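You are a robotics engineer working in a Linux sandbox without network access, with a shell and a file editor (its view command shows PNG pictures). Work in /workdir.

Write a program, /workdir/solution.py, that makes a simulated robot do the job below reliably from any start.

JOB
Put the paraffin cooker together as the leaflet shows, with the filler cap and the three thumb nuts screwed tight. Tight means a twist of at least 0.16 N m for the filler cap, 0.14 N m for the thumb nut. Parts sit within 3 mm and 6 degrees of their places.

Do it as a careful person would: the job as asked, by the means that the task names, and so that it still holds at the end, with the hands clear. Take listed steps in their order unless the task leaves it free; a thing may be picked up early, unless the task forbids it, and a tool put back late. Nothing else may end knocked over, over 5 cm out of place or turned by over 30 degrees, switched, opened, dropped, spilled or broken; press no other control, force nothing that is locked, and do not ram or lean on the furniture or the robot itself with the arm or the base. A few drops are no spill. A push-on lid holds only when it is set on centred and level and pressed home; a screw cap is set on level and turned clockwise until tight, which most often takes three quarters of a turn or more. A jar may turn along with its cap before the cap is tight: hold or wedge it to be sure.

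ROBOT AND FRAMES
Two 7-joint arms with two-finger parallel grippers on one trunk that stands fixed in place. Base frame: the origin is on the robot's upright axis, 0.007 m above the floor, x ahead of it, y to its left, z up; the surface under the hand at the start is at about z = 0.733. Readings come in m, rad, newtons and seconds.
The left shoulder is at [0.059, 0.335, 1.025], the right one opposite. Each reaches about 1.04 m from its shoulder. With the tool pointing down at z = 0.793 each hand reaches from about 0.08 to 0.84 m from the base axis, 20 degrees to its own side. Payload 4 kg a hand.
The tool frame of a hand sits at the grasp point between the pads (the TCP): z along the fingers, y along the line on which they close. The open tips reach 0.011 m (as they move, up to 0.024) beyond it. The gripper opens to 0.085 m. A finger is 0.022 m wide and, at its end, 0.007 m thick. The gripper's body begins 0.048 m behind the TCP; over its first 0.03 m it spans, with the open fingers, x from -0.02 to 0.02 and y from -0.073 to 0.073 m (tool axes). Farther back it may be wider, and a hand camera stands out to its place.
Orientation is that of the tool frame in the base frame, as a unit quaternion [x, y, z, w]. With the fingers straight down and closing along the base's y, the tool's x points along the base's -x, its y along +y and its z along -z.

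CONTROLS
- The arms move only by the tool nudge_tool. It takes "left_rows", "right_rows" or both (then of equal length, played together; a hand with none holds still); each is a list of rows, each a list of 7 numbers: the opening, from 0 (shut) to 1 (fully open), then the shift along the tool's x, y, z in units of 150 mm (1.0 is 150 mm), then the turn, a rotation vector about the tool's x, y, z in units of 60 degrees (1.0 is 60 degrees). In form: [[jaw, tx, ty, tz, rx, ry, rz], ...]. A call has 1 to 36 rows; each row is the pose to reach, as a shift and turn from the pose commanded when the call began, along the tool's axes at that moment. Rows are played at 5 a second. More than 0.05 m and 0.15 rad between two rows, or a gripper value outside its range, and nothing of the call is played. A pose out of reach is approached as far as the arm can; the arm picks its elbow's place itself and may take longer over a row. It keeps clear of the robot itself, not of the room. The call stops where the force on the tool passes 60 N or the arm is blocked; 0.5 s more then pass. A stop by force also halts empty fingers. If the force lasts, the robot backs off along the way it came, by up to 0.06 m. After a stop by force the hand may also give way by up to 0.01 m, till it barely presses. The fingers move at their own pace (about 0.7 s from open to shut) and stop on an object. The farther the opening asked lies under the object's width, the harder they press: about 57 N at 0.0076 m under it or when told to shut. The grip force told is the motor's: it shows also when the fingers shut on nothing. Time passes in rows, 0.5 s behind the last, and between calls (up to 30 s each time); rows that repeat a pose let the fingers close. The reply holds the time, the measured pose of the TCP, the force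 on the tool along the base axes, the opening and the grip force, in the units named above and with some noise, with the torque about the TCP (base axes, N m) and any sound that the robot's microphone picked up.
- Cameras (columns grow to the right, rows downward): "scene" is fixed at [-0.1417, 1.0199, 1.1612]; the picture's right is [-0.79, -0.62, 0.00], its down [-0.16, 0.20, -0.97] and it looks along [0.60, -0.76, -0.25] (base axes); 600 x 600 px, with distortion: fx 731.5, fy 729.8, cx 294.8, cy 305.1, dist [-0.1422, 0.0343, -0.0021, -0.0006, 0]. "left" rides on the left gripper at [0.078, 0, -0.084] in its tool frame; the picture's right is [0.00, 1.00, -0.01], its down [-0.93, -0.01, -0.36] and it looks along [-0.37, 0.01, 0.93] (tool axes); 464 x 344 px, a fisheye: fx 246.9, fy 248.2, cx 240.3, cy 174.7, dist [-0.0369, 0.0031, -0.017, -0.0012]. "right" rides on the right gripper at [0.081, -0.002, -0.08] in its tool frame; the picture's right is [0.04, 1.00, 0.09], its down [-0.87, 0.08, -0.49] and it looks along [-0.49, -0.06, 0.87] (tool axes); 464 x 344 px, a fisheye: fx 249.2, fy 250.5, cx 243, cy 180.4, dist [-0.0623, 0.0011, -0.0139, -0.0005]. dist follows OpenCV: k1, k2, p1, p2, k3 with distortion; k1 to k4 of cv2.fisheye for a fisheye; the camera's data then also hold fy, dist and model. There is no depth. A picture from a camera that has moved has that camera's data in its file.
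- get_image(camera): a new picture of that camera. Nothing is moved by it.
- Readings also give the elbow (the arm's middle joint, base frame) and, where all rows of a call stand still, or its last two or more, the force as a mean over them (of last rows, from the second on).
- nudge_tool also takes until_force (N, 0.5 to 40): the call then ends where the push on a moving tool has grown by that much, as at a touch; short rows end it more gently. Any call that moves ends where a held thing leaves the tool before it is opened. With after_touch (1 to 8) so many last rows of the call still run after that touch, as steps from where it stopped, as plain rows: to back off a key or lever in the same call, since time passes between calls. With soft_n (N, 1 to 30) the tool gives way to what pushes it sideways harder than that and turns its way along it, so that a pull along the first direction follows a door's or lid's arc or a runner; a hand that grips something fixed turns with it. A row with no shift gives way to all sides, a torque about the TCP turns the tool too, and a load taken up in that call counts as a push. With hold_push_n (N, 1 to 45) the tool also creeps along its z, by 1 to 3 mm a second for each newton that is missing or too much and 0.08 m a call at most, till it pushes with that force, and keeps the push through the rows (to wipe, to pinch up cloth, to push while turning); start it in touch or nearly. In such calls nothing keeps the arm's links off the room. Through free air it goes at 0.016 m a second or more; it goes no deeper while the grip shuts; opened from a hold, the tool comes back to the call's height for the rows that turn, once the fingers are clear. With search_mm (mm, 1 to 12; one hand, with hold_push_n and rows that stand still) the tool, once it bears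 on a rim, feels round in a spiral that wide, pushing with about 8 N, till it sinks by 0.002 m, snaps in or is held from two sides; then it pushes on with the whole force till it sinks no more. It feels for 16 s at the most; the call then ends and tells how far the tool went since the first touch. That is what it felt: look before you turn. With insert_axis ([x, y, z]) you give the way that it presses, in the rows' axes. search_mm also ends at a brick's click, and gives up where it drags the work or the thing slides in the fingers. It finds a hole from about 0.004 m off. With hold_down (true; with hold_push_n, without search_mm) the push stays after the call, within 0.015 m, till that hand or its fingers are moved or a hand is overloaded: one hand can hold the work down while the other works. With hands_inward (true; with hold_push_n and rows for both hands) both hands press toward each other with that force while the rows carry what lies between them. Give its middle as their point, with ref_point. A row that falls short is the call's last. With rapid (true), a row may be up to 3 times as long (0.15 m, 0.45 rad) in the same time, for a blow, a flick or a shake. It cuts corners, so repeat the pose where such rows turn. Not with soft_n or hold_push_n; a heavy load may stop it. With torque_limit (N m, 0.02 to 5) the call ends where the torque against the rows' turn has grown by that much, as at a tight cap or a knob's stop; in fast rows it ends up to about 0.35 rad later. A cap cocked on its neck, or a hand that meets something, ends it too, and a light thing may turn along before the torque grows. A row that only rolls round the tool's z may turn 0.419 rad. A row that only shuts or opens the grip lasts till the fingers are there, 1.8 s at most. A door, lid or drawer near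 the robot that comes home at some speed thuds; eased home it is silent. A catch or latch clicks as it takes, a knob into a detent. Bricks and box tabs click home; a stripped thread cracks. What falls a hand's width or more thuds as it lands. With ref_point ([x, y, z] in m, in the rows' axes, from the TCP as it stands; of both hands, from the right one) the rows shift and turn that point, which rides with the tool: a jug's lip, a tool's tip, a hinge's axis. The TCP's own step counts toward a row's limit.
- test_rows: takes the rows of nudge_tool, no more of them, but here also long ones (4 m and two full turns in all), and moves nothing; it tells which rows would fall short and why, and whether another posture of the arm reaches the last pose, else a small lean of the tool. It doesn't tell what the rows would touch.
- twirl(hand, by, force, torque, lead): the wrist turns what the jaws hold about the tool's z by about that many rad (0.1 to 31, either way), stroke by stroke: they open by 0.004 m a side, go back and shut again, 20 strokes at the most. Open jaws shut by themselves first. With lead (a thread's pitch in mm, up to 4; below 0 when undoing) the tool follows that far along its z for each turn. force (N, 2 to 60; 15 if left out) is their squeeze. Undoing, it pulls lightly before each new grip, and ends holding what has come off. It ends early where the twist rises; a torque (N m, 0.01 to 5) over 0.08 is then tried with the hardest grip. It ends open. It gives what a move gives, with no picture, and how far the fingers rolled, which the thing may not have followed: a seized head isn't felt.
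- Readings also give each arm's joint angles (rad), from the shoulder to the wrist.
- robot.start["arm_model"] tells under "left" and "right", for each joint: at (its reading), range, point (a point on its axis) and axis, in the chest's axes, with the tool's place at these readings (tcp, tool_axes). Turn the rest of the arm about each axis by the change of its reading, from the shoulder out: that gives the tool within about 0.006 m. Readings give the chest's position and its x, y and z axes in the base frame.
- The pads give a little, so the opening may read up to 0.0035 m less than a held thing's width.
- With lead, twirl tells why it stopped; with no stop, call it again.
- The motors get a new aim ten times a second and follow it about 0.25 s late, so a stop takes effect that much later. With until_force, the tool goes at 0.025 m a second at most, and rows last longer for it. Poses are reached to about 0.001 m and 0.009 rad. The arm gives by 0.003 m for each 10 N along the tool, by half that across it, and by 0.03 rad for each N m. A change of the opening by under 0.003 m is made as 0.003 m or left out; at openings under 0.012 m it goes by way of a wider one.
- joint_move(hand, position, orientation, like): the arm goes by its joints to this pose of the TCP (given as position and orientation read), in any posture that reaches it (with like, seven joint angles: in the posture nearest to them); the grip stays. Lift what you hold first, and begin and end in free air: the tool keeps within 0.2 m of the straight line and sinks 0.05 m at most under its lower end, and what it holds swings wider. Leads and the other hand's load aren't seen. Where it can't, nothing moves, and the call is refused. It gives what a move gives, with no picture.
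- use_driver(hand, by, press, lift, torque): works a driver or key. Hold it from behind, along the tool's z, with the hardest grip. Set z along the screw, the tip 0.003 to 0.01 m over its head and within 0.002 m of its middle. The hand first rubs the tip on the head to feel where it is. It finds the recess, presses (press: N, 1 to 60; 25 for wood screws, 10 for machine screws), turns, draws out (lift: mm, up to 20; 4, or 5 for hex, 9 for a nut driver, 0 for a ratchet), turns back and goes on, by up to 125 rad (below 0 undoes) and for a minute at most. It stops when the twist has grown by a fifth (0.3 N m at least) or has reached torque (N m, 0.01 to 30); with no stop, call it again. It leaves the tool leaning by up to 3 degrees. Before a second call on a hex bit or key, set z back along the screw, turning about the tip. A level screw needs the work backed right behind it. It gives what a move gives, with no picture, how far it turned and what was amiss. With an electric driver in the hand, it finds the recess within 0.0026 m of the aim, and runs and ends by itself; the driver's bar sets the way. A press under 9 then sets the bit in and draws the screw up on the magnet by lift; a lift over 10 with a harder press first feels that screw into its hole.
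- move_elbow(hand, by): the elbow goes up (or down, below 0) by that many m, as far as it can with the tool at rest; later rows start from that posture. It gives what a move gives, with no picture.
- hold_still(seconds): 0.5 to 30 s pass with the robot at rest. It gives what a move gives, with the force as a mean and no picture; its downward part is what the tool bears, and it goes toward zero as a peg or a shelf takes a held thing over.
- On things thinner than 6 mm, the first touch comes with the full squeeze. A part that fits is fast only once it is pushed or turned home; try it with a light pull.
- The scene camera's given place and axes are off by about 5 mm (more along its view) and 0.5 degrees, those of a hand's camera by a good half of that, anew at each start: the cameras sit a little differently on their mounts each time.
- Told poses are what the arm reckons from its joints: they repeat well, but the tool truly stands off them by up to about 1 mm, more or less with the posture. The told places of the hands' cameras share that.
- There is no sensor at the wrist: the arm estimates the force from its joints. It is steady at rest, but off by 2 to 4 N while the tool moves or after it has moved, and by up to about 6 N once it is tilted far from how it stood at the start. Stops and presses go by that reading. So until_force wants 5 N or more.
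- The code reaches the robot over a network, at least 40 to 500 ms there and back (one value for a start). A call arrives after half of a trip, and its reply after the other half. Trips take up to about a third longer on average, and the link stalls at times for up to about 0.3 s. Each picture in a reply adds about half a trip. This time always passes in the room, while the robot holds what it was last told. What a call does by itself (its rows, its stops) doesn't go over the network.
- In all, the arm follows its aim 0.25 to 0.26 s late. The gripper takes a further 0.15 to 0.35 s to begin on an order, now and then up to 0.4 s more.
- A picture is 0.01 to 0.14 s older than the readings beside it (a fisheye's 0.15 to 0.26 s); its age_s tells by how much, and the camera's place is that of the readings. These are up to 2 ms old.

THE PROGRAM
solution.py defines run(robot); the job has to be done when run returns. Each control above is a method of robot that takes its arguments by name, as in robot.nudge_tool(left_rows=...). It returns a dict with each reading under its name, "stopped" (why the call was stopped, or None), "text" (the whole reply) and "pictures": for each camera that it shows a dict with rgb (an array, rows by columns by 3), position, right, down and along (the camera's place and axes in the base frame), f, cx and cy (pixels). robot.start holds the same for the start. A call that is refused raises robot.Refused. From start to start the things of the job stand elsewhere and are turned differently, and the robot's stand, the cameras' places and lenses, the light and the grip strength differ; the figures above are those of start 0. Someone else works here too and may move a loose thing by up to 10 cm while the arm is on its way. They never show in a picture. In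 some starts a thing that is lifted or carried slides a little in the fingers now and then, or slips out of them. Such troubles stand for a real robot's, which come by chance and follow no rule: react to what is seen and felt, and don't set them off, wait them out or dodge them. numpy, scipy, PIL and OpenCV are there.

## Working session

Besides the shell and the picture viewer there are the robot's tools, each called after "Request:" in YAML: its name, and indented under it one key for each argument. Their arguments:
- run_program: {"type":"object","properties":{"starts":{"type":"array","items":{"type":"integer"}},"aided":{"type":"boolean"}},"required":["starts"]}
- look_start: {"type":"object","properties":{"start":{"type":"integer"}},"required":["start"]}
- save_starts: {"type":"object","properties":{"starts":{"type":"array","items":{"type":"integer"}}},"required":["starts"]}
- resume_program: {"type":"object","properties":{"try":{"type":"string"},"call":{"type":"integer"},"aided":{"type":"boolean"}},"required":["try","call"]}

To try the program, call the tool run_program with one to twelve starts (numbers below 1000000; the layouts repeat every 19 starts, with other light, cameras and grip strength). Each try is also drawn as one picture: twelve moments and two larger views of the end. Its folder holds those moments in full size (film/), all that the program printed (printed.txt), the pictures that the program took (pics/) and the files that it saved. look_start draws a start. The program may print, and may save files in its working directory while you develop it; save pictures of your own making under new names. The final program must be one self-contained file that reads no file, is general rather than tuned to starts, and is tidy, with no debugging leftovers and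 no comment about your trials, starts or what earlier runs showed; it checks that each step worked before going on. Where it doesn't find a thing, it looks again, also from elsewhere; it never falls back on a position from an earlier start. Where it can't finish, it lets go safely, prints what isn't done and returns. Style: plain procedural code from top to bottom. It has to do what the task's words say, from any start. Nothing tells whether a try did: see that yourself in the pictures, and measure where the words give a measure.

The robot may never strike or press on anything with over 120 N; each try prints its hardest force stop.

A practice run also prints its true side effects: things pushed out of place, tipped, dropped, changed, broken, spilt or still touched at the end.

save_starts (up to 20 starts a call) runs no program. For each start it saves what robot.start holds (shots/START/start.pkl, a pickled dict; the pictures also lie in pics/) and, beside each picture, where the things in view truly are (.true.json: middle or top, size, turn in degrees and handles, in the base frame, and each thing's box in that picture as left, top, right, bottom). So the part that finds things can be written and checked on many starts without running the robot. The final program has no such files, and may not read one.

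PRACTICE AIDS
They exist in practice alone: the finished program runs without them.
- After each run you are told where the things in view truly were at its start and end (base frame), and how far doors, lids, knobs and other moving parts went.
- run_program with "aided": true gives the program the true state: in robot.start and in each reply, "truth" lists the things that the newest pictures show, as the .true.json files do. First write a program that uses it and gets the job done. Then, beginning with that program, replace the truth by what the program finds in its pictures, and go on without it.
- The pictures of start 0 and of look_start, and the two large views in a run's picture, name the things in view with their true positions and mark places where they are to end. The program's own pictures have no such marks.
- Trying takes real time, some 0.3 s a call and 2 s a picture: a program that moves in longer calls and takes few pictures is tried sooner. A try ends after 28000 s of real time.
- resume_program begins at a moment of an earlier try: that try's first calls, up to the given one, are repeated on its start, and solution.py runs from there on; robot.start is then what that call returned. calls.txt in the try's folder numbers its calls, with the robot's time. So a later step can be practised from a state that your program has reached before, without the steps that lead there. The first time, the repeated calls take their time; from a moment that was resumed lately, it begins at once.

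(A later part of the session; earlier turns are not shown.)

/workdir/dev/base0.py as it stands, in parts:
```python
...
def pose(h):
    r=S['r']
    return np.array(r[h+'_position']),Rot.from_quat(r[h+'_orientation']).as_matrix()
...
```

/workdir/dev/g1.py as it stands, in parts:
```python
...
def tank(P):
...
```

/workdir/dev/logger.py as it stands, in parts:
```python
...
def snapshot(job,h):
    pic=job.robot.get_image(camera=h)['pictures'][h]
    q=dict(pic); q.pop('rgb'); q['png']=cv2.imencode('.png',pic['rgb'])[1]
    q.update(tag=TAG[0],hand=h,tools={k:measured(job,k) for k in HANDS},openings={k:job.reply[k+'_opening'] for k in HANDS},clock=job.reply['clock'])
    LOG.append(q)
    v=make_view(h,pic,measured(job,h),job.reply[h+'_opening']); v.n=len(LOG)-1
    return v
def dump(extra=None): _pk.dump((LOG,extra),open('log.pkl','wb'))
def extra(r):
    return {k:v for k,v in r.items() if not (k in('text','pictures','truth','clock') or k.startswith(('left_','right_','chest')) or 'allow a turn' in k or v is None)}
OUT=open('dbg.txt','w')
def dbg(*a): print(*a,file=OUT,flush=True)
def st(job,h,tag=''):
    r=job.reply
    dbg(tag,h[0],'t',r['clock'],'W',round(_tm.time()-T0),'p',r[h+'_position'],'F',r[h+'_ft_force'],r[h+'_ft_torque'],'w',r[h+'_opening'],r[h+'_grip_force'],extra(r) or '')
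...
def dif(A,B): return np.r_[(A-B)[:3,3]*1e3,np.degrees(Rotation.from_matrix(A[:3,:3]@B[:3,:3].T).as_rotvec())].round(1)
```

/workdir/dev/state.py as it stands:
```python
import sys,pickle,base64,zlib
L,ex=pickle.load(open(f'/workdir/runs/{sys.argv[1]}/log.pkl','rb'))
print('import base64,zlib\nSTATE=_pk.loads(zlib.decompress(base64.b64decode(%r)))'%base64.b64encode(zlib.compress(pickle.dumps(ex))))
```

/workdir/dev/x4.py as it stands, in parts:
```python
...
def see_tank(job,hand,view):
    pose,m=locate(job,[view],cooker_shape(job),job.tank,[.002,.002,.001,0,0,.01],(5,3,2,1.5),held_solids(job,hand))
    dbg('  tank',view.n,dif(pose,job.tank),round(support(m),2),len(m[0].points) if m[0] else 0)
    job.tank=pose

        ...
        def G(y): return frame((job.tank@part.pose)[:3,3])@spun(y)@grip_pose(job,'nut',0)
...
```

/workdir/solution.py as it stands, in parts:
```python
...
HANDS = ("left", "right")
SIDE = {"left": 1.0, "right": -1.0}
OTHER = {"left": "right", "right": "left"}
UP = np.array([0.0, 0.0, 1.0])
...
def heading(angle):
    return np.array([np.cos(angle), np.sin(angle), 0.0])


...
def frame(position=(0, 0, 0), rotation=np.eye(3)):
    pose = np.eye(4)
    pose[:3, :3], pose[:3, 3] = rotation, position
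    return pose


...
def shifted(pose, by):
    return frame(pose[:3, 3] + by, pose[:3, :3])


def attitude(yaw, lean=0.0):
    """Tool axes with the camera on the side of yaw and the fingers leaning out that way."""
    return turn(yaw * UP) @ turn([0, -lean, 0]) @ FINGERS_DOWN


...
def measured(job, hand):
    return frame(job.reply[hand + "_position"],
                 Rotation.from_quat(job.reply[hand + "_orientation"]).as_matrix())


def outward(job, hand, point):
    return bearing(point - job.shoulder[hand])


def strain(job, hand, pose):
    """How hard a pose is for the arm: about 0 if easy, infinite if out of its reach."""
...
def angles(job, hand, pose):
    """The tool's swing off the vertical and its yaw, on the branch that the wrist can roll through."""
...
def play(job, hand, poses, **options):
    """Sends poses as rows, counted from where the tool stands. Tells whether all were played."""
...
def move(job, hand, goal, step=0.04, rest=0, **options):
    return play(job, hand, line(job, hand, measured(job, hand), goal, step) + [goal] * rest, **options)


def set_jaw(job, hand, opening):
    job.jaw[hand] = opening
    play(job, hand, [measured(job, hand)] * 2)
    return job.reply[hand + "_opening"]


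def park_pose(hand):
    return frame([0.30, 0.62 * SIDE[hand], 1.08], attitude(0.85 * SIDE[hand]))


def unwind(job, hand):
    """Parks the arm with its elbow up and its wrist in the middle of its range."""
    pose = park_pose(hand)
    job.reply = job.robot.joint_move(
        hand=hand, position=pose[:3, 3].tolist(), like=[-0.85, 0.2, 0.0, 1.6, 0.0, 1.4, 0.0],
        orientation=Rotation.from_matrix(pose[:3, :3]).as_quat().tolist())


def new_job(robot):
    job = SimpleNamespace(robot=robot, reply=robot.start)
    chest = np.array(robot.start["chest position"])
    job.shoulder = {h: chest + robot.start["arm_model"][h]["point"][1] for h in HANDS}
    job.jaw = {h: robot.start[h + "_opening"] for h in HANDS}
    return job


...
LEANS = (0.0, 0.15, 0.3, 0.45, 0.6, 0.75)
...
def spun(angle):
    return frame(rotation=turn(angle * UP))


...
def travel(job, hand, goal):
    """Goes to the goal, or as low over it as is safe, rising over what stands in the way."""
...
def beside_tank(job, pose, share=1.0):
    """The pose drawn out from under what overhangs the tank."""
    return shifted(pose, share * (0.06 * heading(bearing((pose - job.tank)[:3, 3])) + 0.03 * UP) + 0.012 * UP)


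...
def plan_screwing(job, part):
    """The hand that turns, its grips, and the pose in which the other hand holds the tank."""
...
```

Request:
resume_program:
  try: "007_start1"
  call: 435

```text
start 1: the program ran to its end; ended at 747 s after 13 calls; force stops 0; side effects: none; picture: runs/011_start1/film.png
truly, at the start (base frame, m): paraffin cooker tank middle [0.543, -0.066, 0.836], turned 163.0 degrees; wick middle [0.306, -0.111, 0.77], turned 169.0 degrees; wick middle [0.38, -0.145, 0.77], turned 2.0 degrees; wick middle [0.544, -0.349, 0.77], turned 155.0 degrees; wick middle [0.298, -0.198, 0.77], turned -21.0 degrees; wick middle [0.459, -0.517, 0.77], turned 67.0 degrees; wick middle [0.506, -0.567, 0.77], turned -135.0 degrees; narrow burner sleeve middle [0.459, -0.298, 0.791], turned -68.0 degrees; wide burner sleeve middle [0.629, -0.561, 0.791], turned -24.0 degrees; cooker chimney middle [0.706, -0.343, 0.792], turned 88.0 degrees; flame spreader middle [0.461, -0.392, 0.762], turned 23.0 degrees; pot stand middle [0.698, 0.188, 0.764], turned 153.0 degrees; spacer middle [0.363, 0.235, 0.806], turned 63.0 degrees; spacer middle [0.362, 0.194, 0.806], turned 125.0 degrees; spacer middle [0.374, 0.149, 0.806], turned -169.0 degrees; filler cap middle [0.643, -0.452, 0.757], turned 58.0 degrees
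truly, at the end (base frame, m): paraffin cooker tank middle [0.547, -0.065, 0.836], turned 164.0 degrees; wick middle [0.511, -0.054, 0.834], turned -155.0 degrees; wick middle [0.52, -0.091, 0.834], turned 6.0 degrees; wick middle [0.538, -0.028, 0.834], turned 15.0 degrees; wick middle [0.557, -0.101, 0.834], turned 133.0 degrees; narrow burner sleeve middle [0.548, -0.064, 0.852], turned -53.0 degrees; wide burner sleeve middle [0.547, -0.065, 0.852], turned -17.0 degrees; cooker chimney middle [0.547, -0.063, 0.853], turned 141.0 degrees; flame spreader middle [0.548, -0.064, 0.898], turned 66.0 degrees; pot stand middle [0.547, -0.067, 0.914], turned 165.0 degrees; spacer middle [0.524, -0.149, 0.855], turned 46.0 degrees; spacer middle [0.485, -0.002, 0.855], turned 149.0 degrees; spacer middle [0.633, -0.042, 0.855], turned 156.0 degrees; filler cap middle [0.57, 0.018, 0.822], turned 52.0 degrees; thumb nut middle [0.523, -0.149, 0.921], turned 131.0 degrees; thumb nut middle [0.632, -0.043, 0.922], turned -46.0 degrees
```

```bash
cd /workdir; d=$(ls -d runs/* | tail -1); echo $d; cut -c1-250 $d/dbg.txt
```

```text
runs/011_start1
Mon Jan  4 12:44:40 2027
start r t 718.5 W 4 p [0.3012, -0.6203, 1.0807] F [0.0, 0.8, 0.0] [-0.05, 0.2, 0.13] w 0.03 0.1 {'arm_model': {'left': {'at': [0.14608, 0.36181, -0.56339, 1.2528, 0.19024, 1.57917, 2.46336], 'range': [[-3.05433, 3.05433], [-2.19911, 2.19911], [-3.054
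free r t 724.3 W 8 p [0.5228, -0.1497, 0.9752] F [0.1, -1.2, -1.9] [0.0, -0.05, 0.04] w 0.0331 0.0 
  tank 0 [-0.4 -0.1  0.4  0.  -0.  -0.2] 0.52 1804
pic r t 724.3 W 9 p [0.5228, -0.1497, 0.9752] F [0.1, -1.2, -1.9] [0.0, -0.05, 0.04] w 0.0331 0.0 
down r t 726.1 W 10 p [0.5239, -0.1509, 0.9445] F [-0.2, -0.8, 0.7] [-0.03, 0.04, 0.11] w 0.0331 0.1 
shut r t 727.6 W 14 p [0.5238, -0.1509, 0.9445] F [-0.3, -1.2, 0.3] [-0.01, 0.07, 0.11] w 0.0222 56.9 
turn -1.1027859933635538 r t 730.8 W 27 p [0.5233, -0.1496, 0.9438] F [-2.5, 0.3, -0.9] [0.13, -0.06, 0.06] w 0.0222 56.8 
open r t 732.2 W 30 p [0.5236, -0.1499, 0.9438] F [-0.2, -1.8, -0.3] [0.19, -0.09, -0.03] w 0.0331 0.1 
back 1.8973753498636712 r t 735.2 W 32 p [0.5236, -0.1511, 0.9441] F [-0.7, -1.8, -1.3] [0.22, -0.02, 0.13] w 0.0331 0.2 
  tank 1 [-0.1  0.7  0.8 -0.   0.   0.5] 0.46 1830
shut+turn -1.0955824331118174 r t 739.8 W 50 p [0.524, -0.1501, 0.944] F [-0.8, 1.5, -0.3] [0.02, -0.17, -0.09] w 0.023 20.7 
open+back 1.894585103949526 r t 744.0 W 54 p [0.5236, -0.1482, 0.9453] F [0.5, -2.1, -1.6] [0.11, 0.13, 0.2] w 0.0331 0.1 
  tank 2 [ 0.6  0.2 -0.5 -0.   0.  -0.4] 0.47 1841
up r t 745.6 W 56 p [0.5233, -0.1485, 0.9962] F [1.0, -2.1, -1.0] [0.29, 0.1, 0.01] w 0.0331 0.1 
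up r t 747.4 W 57 p [0.5234, -0.1492, 1.0451] F [-0.2, -1.1, 0.4] [-0.12, 0.0, 0.04] w 0.0331 0.0 
Mon Jan  4 12:45:33 2027
```

```bash
cd /workdir/dev; sed -n '1,/^        def G(y)/p' x4.py > x5.py; cat >> x5.py <<'E'
        cost,h,grips,hold=plan_screwing(job,part); o=OTHER[h]; st(job,o,'plan')
        job.jaw[o]=0.012; travel(job,o,beside_tank(job,hold)); move(job,o,beside_tank(job,hold)); move(job,o,beside_tank(job,hold,0),step=0.015); st(job,o,'over')
        travel(job,h,shifted(G(1.9),0.02*UP)); st(job,h,'free'); see_tank(job,h,snapshot(job,h))
        move(job,h,G(1.9),step=0.01); st(job,h,'down')
        play(job,h,[G(y) for y in np.linspace(1.9,-1.9,12)[1:]],rapid=True); st(job,h,f'air {angles(job,h,measured(job,h))[2]}')
        move(job,o,shifted(hold,-0.006*UP),step=0.005,until_force=7); st(job,o,'touch')
        move(job,o,shifted(measured(job,o),-0.007*UP),step=0.004); st(job,o,'press')
        play(job,h,[G(y) for y in np.linspace(-1.9,-0.9,4)[1:]],rapid=True); st(job,h,'air')
        set_jaw(job,h,0); st(job,h,'shut')
        play(job,h,[G(y) for y in np.linspace(-0.9,-1.9,4)[1:]],rapid=True); st(job,h,'turn')
        set_jaw(job,h,w); st(job,h,'open')
        set_jaw(job,o,0); st(job,o,'holder shut')
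        set_jaw(job,o,0); st(job,o,'holder shut')
    finally: dump(); dbg(_tm.ctime())
E
(cat src/*.py logger.py; python state.py 007_start1; cat x5.py) > ../solution.py
```

```text
(no output)
```

Request:
resume_program:
  try: "007_start1"
  call: 435

```text
start 1: the program ran to its end; ended at 754 s after 15 calls; force stops 0; side effects: para tank is still touched; picture: runs/012_start1/film.png
truly, at the start (base frame, m): paraffin cooker tank middle [0.543, -0.066, 0.836], turned 163.0 degrees; wick middle [0.306, -0.111, 0.77], turned 169.0 degrees; wick middle [0.38, -0.145, 0.77], turned 2.0 degrees; wick middle [0.544, -0.349, 0.77], turned 155.0 degrees; wick middle [0.298, -0.198, 0.77], turned -21.0 degrees; wick middle [0.459, -0.517, 0.77], turned 67.0 degrees; wick middle [0.506, -0.567, 0.77], turned -135.0 degrees; narrow burner sleeve middle [0.459, -0.298, 0.791], turned -68.0 degrees; wide burner sleeve middle [0.629, -0.561, 0.791], turned -24.0 degrees; cooker chimney middle [0.706, -0.343, 0.792], turned 88.0 degrees; flame spreader middle [0.461, -0.392, 0.762], turned 23.0 degrees; pot stand middle [0.698, 0.188, 0.764], turned 153.0 degrees; spacer middle [0.363, 0.235, 0.806], turned 63.0 degrees; spacer middle [0.362, 0.194, 0.806], turned 125.0 degrees; spacer middle [0.374, 0.149, 0.806], turned -169.0 degrees; filler cap middle [0.643, -0.452, 0.757], turned 58.0 degrees
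truly, at the end (base frame, m): paraffin cooker tank middle [0.549, -0.066, 0.836], turned 164.0 degrees; narrow burner sleeve middle [0.549, -0.065, 0.851], turned -54.0 degrees; wide burner sleeve middle [0.548, -0.066, 0.851], turned -18.0 degrees; cooker chimney middle [0.548, -0.064, 0.853], turned 140.0 degrees; flame spreader middle [0.549, -0.065, 0.898], turned 66.0 degrees; pot stand middle [0.548, -0.068, 0.914], turned 164.0 degrees; spacer middle [0.524, -0.15, 0.855], turned 45.0 degrees; spacer middle [0.488, -0.002, 0.855], turned 148.0 degrees; spacer middle [0.635, -0.045, 0.855], turned 155.0 degrees; filler cap middle [0.573, 0.017, 0.822], turned 51.0 degrees; thumb nut middle [0.524, -0.15, 0.922], turned 58.0 degrees; thumb nut middle [0.634, -0.045, 0.922], turned -47.0 degrees; thumb nut middle [0.488, -0.002, 0.922], turned -113.0 degrees; peg board middle [0.371, 0.14, 0.766], turned -96.0 degrees; wick rack middle [0.339, -0.367, 0.762], turned -72.0 degrees; leaflet middle [0.922, -0.022, 0.888], turned -97.0 degrees
```

```bash
cd /workdir; d=$(ls -d runs/* | tail -1); echo $d; cut -c1-150 $d/dbg.txt
```

```text
runs/012_start1
Mon Jan  4 12:46:32 2027
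start r t 718.5 W 4 p [0.3012, -0.6203, 1.0807] F [0.0, 0.8, 0.0] [-0.05, 0.2, 0.13] w 0.03 0.1 {'arm_model': {'left': {'at': [0.14608, 0.36181, -0.56
plan l t 718.5 W 6 p [0.3005, 0.6201, 1.0811] F [0.3, -0.3, -0.9] [-0.01, 0.1, 0.14] w 0.03 0.1 {'arm_model': {'left': {'at': [0.14608, 0.36181, -0.56
over l t 730.6 W 14 p [0.5227, 0.0342, 0.8472] F [-0.2, -0.6, -1.4] [-0.46, -0.12, 0.33] w 0.0121 0.0 
free r t 736.5 W 19 p [0.5232, -0.1503, 0.9752] F [-0.5, -1.7, -0.4] [0.12, -0.07, -0.07] w 0.0331 0.0 
  tank 0 [-0.4 -0.2  0.6  0.  -0.  -0.1] 0.51 1792
down r t 738.3 W 21 p [0.5236, -0.1508, 0.945] F [-0.3, -1.0, -0.3] [0.12, 0.06, 0.17] w 0.0331 0.2 
air -1.8973753498636712 r t 741.9 W 23 p [0.5229, -0.1499, 0.9444] F [0.3, -0.7, -1.0] [0.01, 0.01, 0.28] w 0.0331 0.2 
touch l t 743.6 W 33 p [0.5229, 0.0342, 0.8342] F [1.4, -0.9, 0.1] [-0.22, -0.11, 0.11] w 0.0121 0.0 {'stopped': "stopped in row 4 (left hand): the fo
press l t 744.6 W 52 p [0.5228, 0.0343, 0.834] F [-0.1, 1.5, 13.5] [-0.29, -0.06, 0.12] w 0.0121 0.1 
air r t 745.9 W 75 p [0.524, -0.1504, 0.9447] F [0.6, -0.5, -1.1] [-0.13, -0.13, 0.11] w 0.0331 0.1 
shut r t 747.5 W 104 p [0.5236, -0.1505, 0.9444] F [-1.1, -0.7, -1.5] [-0.08, -0.07, 0.11] w 0.023 56.5 
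turn r t 748.9 W 130 p [0.5232, -0.1504, 0.9441] F [-2.4, -5.1, 0.3] [0.09, -0.14, 0.06] w 0.0226 56.5 
open r t 751.1 W 171 p [0.523, -0.1502, 0.9443] F [0.0, -0.5, -2.0] [0.07, 0.01, 0.1] w 0.0328 0.1 
holder shut l t 753.1 W 208 p [0.5228, 0.0336, 0.8338] F [1.1, -0.1, 13.1] [-0.38, 0.04, 0.09] w 0.0 46.8 
holder shut l t 754.2 W 227 p [0.5228, 0.0336, 0.8338] F [1.1, -0.1, 13.2] [-0.37, 0.04, 0.11] w 0.0 46.6 
Mon Jan  4 12:50:15 2027
```

```bash
cd /workdir/dev; sed -n '1,/^        def G(y)/p' x4.py > x5.py; cat >> x5.py <<'E'
        o='left'; stand=[p for p in job.fitted if p.kind=='stand'][0]; nut=[p for p in job.fitted if p.kind=='nut'][0]
        R=job.tank[:3,:3]
        for name,pt,yaw,lean,wd,back in (('fin',(0.08,0,0.166),np.pi,0.6,0.0055,0.04*UP),('nut',(*nut.pose[:2,3],0.17),np.pi,0.6,0.023,0.04*UP),('spacer',(*nut.pose[:2,3],0.10),-2.4,1.1,0.0142,0.06*heading(1.27-2.4+np.pi))):
            def H(): return job.tank@frame(pt,attitude(yaw,lean))@frame([0,0,-0.02])
            job.jaw[o]=wd+0.012; travel(job,o,shifted(H(),back)); move(job,o,shifted(H(),back),rest=2); see_tank(job,o,snapshot(job,o)); st(job,o,name+' over')
            move(job,o,H(),step=0.015); st(job,o,'down'); dbg(dif(measured(job,o),H()))
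            set_jaw(job,o,wd+0.004); st(job,o,'near')
            set_jaw(job,o,wd-0.002); st(job,o,'shut')
            set_jaw(job,o,wd-0.002); st(job,o,'still')
            set_jaw(job,o,wd+0.012); st(job,o,'open')
            move(job,o,shifted(H(),back),step=0.02); st(job,o,'up')
    finally: dump(); dbg(_tm.ctime())
E
(cat src/*.py logger.py; python state.py 007_start1; cat x5.py) > ../solution.py
```

```text
(no output)
```

Request:
resume_program:
  try: "007_start1"
  call: 435

```text
start 1: the program ran to its end; ended at 759 s after 27 calls; force stops 0; side effects: none; picture: runs/013_start1/film.png
truly, at the start (base frame, m): paraffin cooker tank middle [0.543, -0.066, 0.836], turned 163.0 degrees; wick middle [0.306, -0.111, 0.77], turned 169.0 degrees; wick middle [0.38, -0.145, 0.77], turned 2.0 degrees; wick middle [0.544, -0.349, 0.77], turned 155.0 degrees; wick middle [0.298, -0.198, 0.77], turned -21.0 degrees; wick middle [0.459, -0.517, 0.77], turned 67.0 degrees; wick middle [0.506, -0.567, 0.77], turned -135.0 degrees; narrow burner sleeve middle [0.459, -0.298, 0.791], turned -68.0 degrees; wide burner sleeve middle [0.629, -0.561, 0.791], turned -24.0 degrees; cooker chimney middle [0.706, -0.343, 0.792], turned 88.0 degrees; flame spreader middle [0.461, -0.392, 0.762], turned 23.0 degrees; pot stand middle [0.698, 0.188, 0.764], turned 153.0 degrees; spacer middle [0.363, 0.235, 0.806], turned 63.0 degrees; spacer middle [0.362, 0.194, 0.806], turned 125.0 degrees; spacer middle [0.374, 0.149, 0.806], turned -169.0 degrees; filler cap middle [0.643, -0.452, 0.757], turned 58.0 degrees
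truly, at the end (base frame, m): paraffin cooker tank middle [0.547, -0.065, 0.836], turned 164.0 degrees; narrow burner sleeve middle [0.547, -0.065, 0.852], turned -53.0 degrees; wide burner sleeve middle [0.546, -0.066, 0.852], turned -17.0 degrees; cooker chimney middle [0.546, -0.064, 0.853], turned 141.0 degrees; flame spreader middle [0.547, -0.065, 0.898], turned 66.0 degrees; pot stand middle [0.546, -0.068, 0.914], turned 164.0 degrees; spacer middle [0.523, -0.15, 0.855], turned 46.0 degrees; spacer middle [0.485, -0.002, 0.855], turned 149.0 degrees; spacer middle [0.632, -0.043, 0.855], turned 156.0 degrees; filler cap middle [0.57, 0.018, 0.822], turned 52.0 degrees; thumb nut middle [0.523, -0.15, 0.922], turned 117.0 degrees; thumb nut middle [0.632, -0.043, 0.922], turned -46.0 degrees; thumb nut middle [0.485, -0.003, 0.922], turned -111.0 degrees; peg board middle [0.371, 0.14, 0.766], turned -96.0 degrees; wick rack middle [0.339, -0.367, 0.762], turned -72.0 degrees
```

```bash
cd /workdir; d=$(ls -d runs/* | tail -1); echo $d; cut -c1-150 $d/dbg.txt
```

```text
runs/013_start1
Mon Jan  4 12:53:53 2027
start r t 718.5 W 4 p [0.3012, -0.6203, 1.0807] F [0.0, 0.8, 0.0] [-0.05, 0.2, 0.13] w 0.03 0.1 {'arm_model': {'left': {'at': [0.14608, 0.36181, -0.56
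  tank 0 [-0.7  0.3  0.3 -0.   0.   0.1] 0.51 2204
fin over l t 726.8 W 10 p [0.5725, 0.0235, 0.9725] F [1.2, -0.7, 0.0] [-0.24, -0.01, 0.02] w 0.0172 0.0 
down l t 728.4 W 11 p [0.5714, 0.0225, 0.9318] F [1.3, -0.4, 0.3] [-0.23, 0.02, 0.18] w 0.0172 0.1 
[ 0.1 -0.4 -0.5  0.  -0.1  0.1]
near l t 729.6 W 12 p [0.5713, 0.0224, 0.9327] F [1.4, -0.4, 0.2] [-0.23, 0.05, 0.18] w 0.0101 0.1 
shut l t 730.8 W 15 p [0.5713, 0.0223, 0.9327] F [1.5, -0.5, 0.2] [-0.23, 0.09, 0.18] w 0.0059 55.6 
still l t 731.9 W 20 p [0.5713, 0.0223, 0.9327] F [1.3, -0.4, 0.3] [-0.23, 0.07, 0.2] w 0.0059 55.6 
open l t 733.1 W 23 p [0.5713, 0.0223, 0.9327] F [1.4, -0.2, 0.3] [-0.24, 0.06, 0.17] w 0.0179 0.1 
up l t 734.1 W 24 p [0.571, 0.023, 0.9722] F [1.3, -1.6, -1.5] [-0.05, -0.03, 0.04] w 0.0179 0.1 
  tank 1 [-0.2  0.1 -0.6 -0.  -0.   0. ] 0.51 1920
nut over l t 737.4 W 27 p [0.4884, 0.0075, 0.9766] F [0.5, -1.2, -1.2] [-0.19, -0.16, 0.09] w 0.0347 0.1 
down l t 739.0 W 27 p [0.4879, 0.0092, 0.9347] F [1.6, -0.1, 0.0] [-0.42, -0.14, 0.16] w 0.0347 0.0 
[-0.2  0.8 -1.  -0.2 -0.1  0.1]
near l t 740.2 W 28 p [0.4877, 0.009, 0.9359] F [1.7, -0.1, -0.5] [-0.27, 0.06, 0.09] w 0.0269 0.2 
shut l t 741.9 W 32 p [0.4879, 0.0089, 0.936] F [1.2, -0.2, -0.8] [-0.33, 0.06, 0.05] w 0.0222 17.0 
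still l t 742.9 W 35 p [0.4879, 0.0089, 0.936] F [1.3, -0.2, -0.7] [-0.34, 0.07, 0.05] w 0.0222 17.2 
open l t 744.3 W 38 p [0.4879, 0.0089, 0.936] F [1.3, -0.2, -0.7] [-0.35, 0.08, 0.03] w 0.0355 0.1 
up l t 745.4 W 38 p [0.4875, 0.0087, 0.9748] F [1.6, 0.6, -0.5] [-0.43, 0.12, 0.07] w 0.0355 0.0 
  tank 2 [-0.4  0.1 -0.  -0.   0.   0.1] 0.46 1329
spacer over l t 750.8 W 44 p [0.4512, 0.0674, 0.858] F [0.5, -1.1, 0.1] [-0.3, -0.21, 0.35] w 0.0265 0.1 
down l t 752.6 W 45 p [0.4773, 0.0133, 0.8577] F [0.4, -1.0, -1.2] [-0.42, -0.19, 0.21] w 0.0265 0.0 
[ 0.8 -0.  -0.5  0.  -0.2  0.1]
near l t 754.0 W 46 p [0.4774, 0.0137, 0.8579] F [0.7, -1.3, -1.1] [-0.45, -0.15, 0.25] w 0.0183 0.3 
shut l t 755.3 W 50 p [0.4772, 0.0136, 0.858] F [0.8, -1.3, -1.0] [-0.36, -0.16, 0.24] w 0.0144 16.1 
still l t 756.3 W 55 p [0.4772, 0.0136, 0.858] F [0.7, -1.3, -1.1] [-0.39, -0.15, 0.24] w 0.0144 16.2 
open l t 757.7 W 59 p [0.4772, 0.0136, 0.8579] F [0.8, -1.2, -1.1] [-0.36, -0.15, 0.24] w 0.0269 0.0 
up l t 759.2 W 60 p [0.4508, 0.0681, 0.8586] F [0.0, -3.4, -1.8] [-0.4, -0.34, 0.53] w 0.0269 0.0 
Mon Jan  4 12:54:49 2027
```

```bash
cd /workdir/dev; python - <<'E'
p='logger.py'; s=open(p).read()
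s=s.replace("pic=job.robot.get_image(camera=h)['pictures'][h]\n","rep=job.robot.get_image(camera=h); pic=rep['pictures'][h]\n").replace("clock=job.reply['clock'])","clock=job.reply['clock'],truth=rep.get('truth'))")
s=s.replace("'truth','clock')","'truth','clock','arm_model')").replace("k.startswith(('left_','right_','chest'))","k.startswith(('left_','right_','chest','stopped in'))").replace("return {k:v for k,v in r.items() if not","return {k:str(v)[:90] for k,v in r.items() if not")
open(p,'w').write(s)
E
cat > x6.py <<'E'

def run(robot):
    job=new_job(robot); T={}
    for h in HANDS:
        p=measured(job,h); move(job,h,shifted(p,(1.1-p[2,3])*UP)); unwind(job,h)
    for h in HANDS:
        TAG[0]='survey'
        for row,(x,H,lean) in enumerate(((0.44,0.33,0.1),(0.58,0.35,0.4),(0.72,0.44,0.6))):
            for y in np.linspace(0.55,0.05,6)[::(-1)**row]:
                if not move(job,h,frame([x,y*SIDE[h],0.74+H],attitude(0,lean))@frame([-0.08,0,0.084]),rest=2): print('short',x,y)
                snapshot(job,h)
        tank=[t for q in LOG for t in q['truth'] or [] if 'tank' in t['name']]+[t for t in robot.start['truth'] if 'tank' in t['name']]
        centre=np.array([*tank[0]['centre'][:2],tank[0]['foot_top_z'][0]]); yaw=outward(job,h,centre); TAG[0]='roll'
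        overs=[frame(centre+0.22*UP-(0.02+0.16*l)*heading(yaw),attitude(yaw,l)) for l in LEANS]
        over=min(overs,key=lambda p:strain(job,h,p)+p[2,2]*5)
        for roll,opening in ((-1.5,0.085),(0,0.05),(1.5,0.02)):
            job.jaw[h]=opening
            if not move(job,h,over@spun(roll),rest=2): print('short roll')
            snapshot(job,h)
        move(job,h,park_pose(h))
    dump(robot.start['truth'])
E
cat src/*.py logger.py x6.py > ../solution.py
```

```text
(no output)
```

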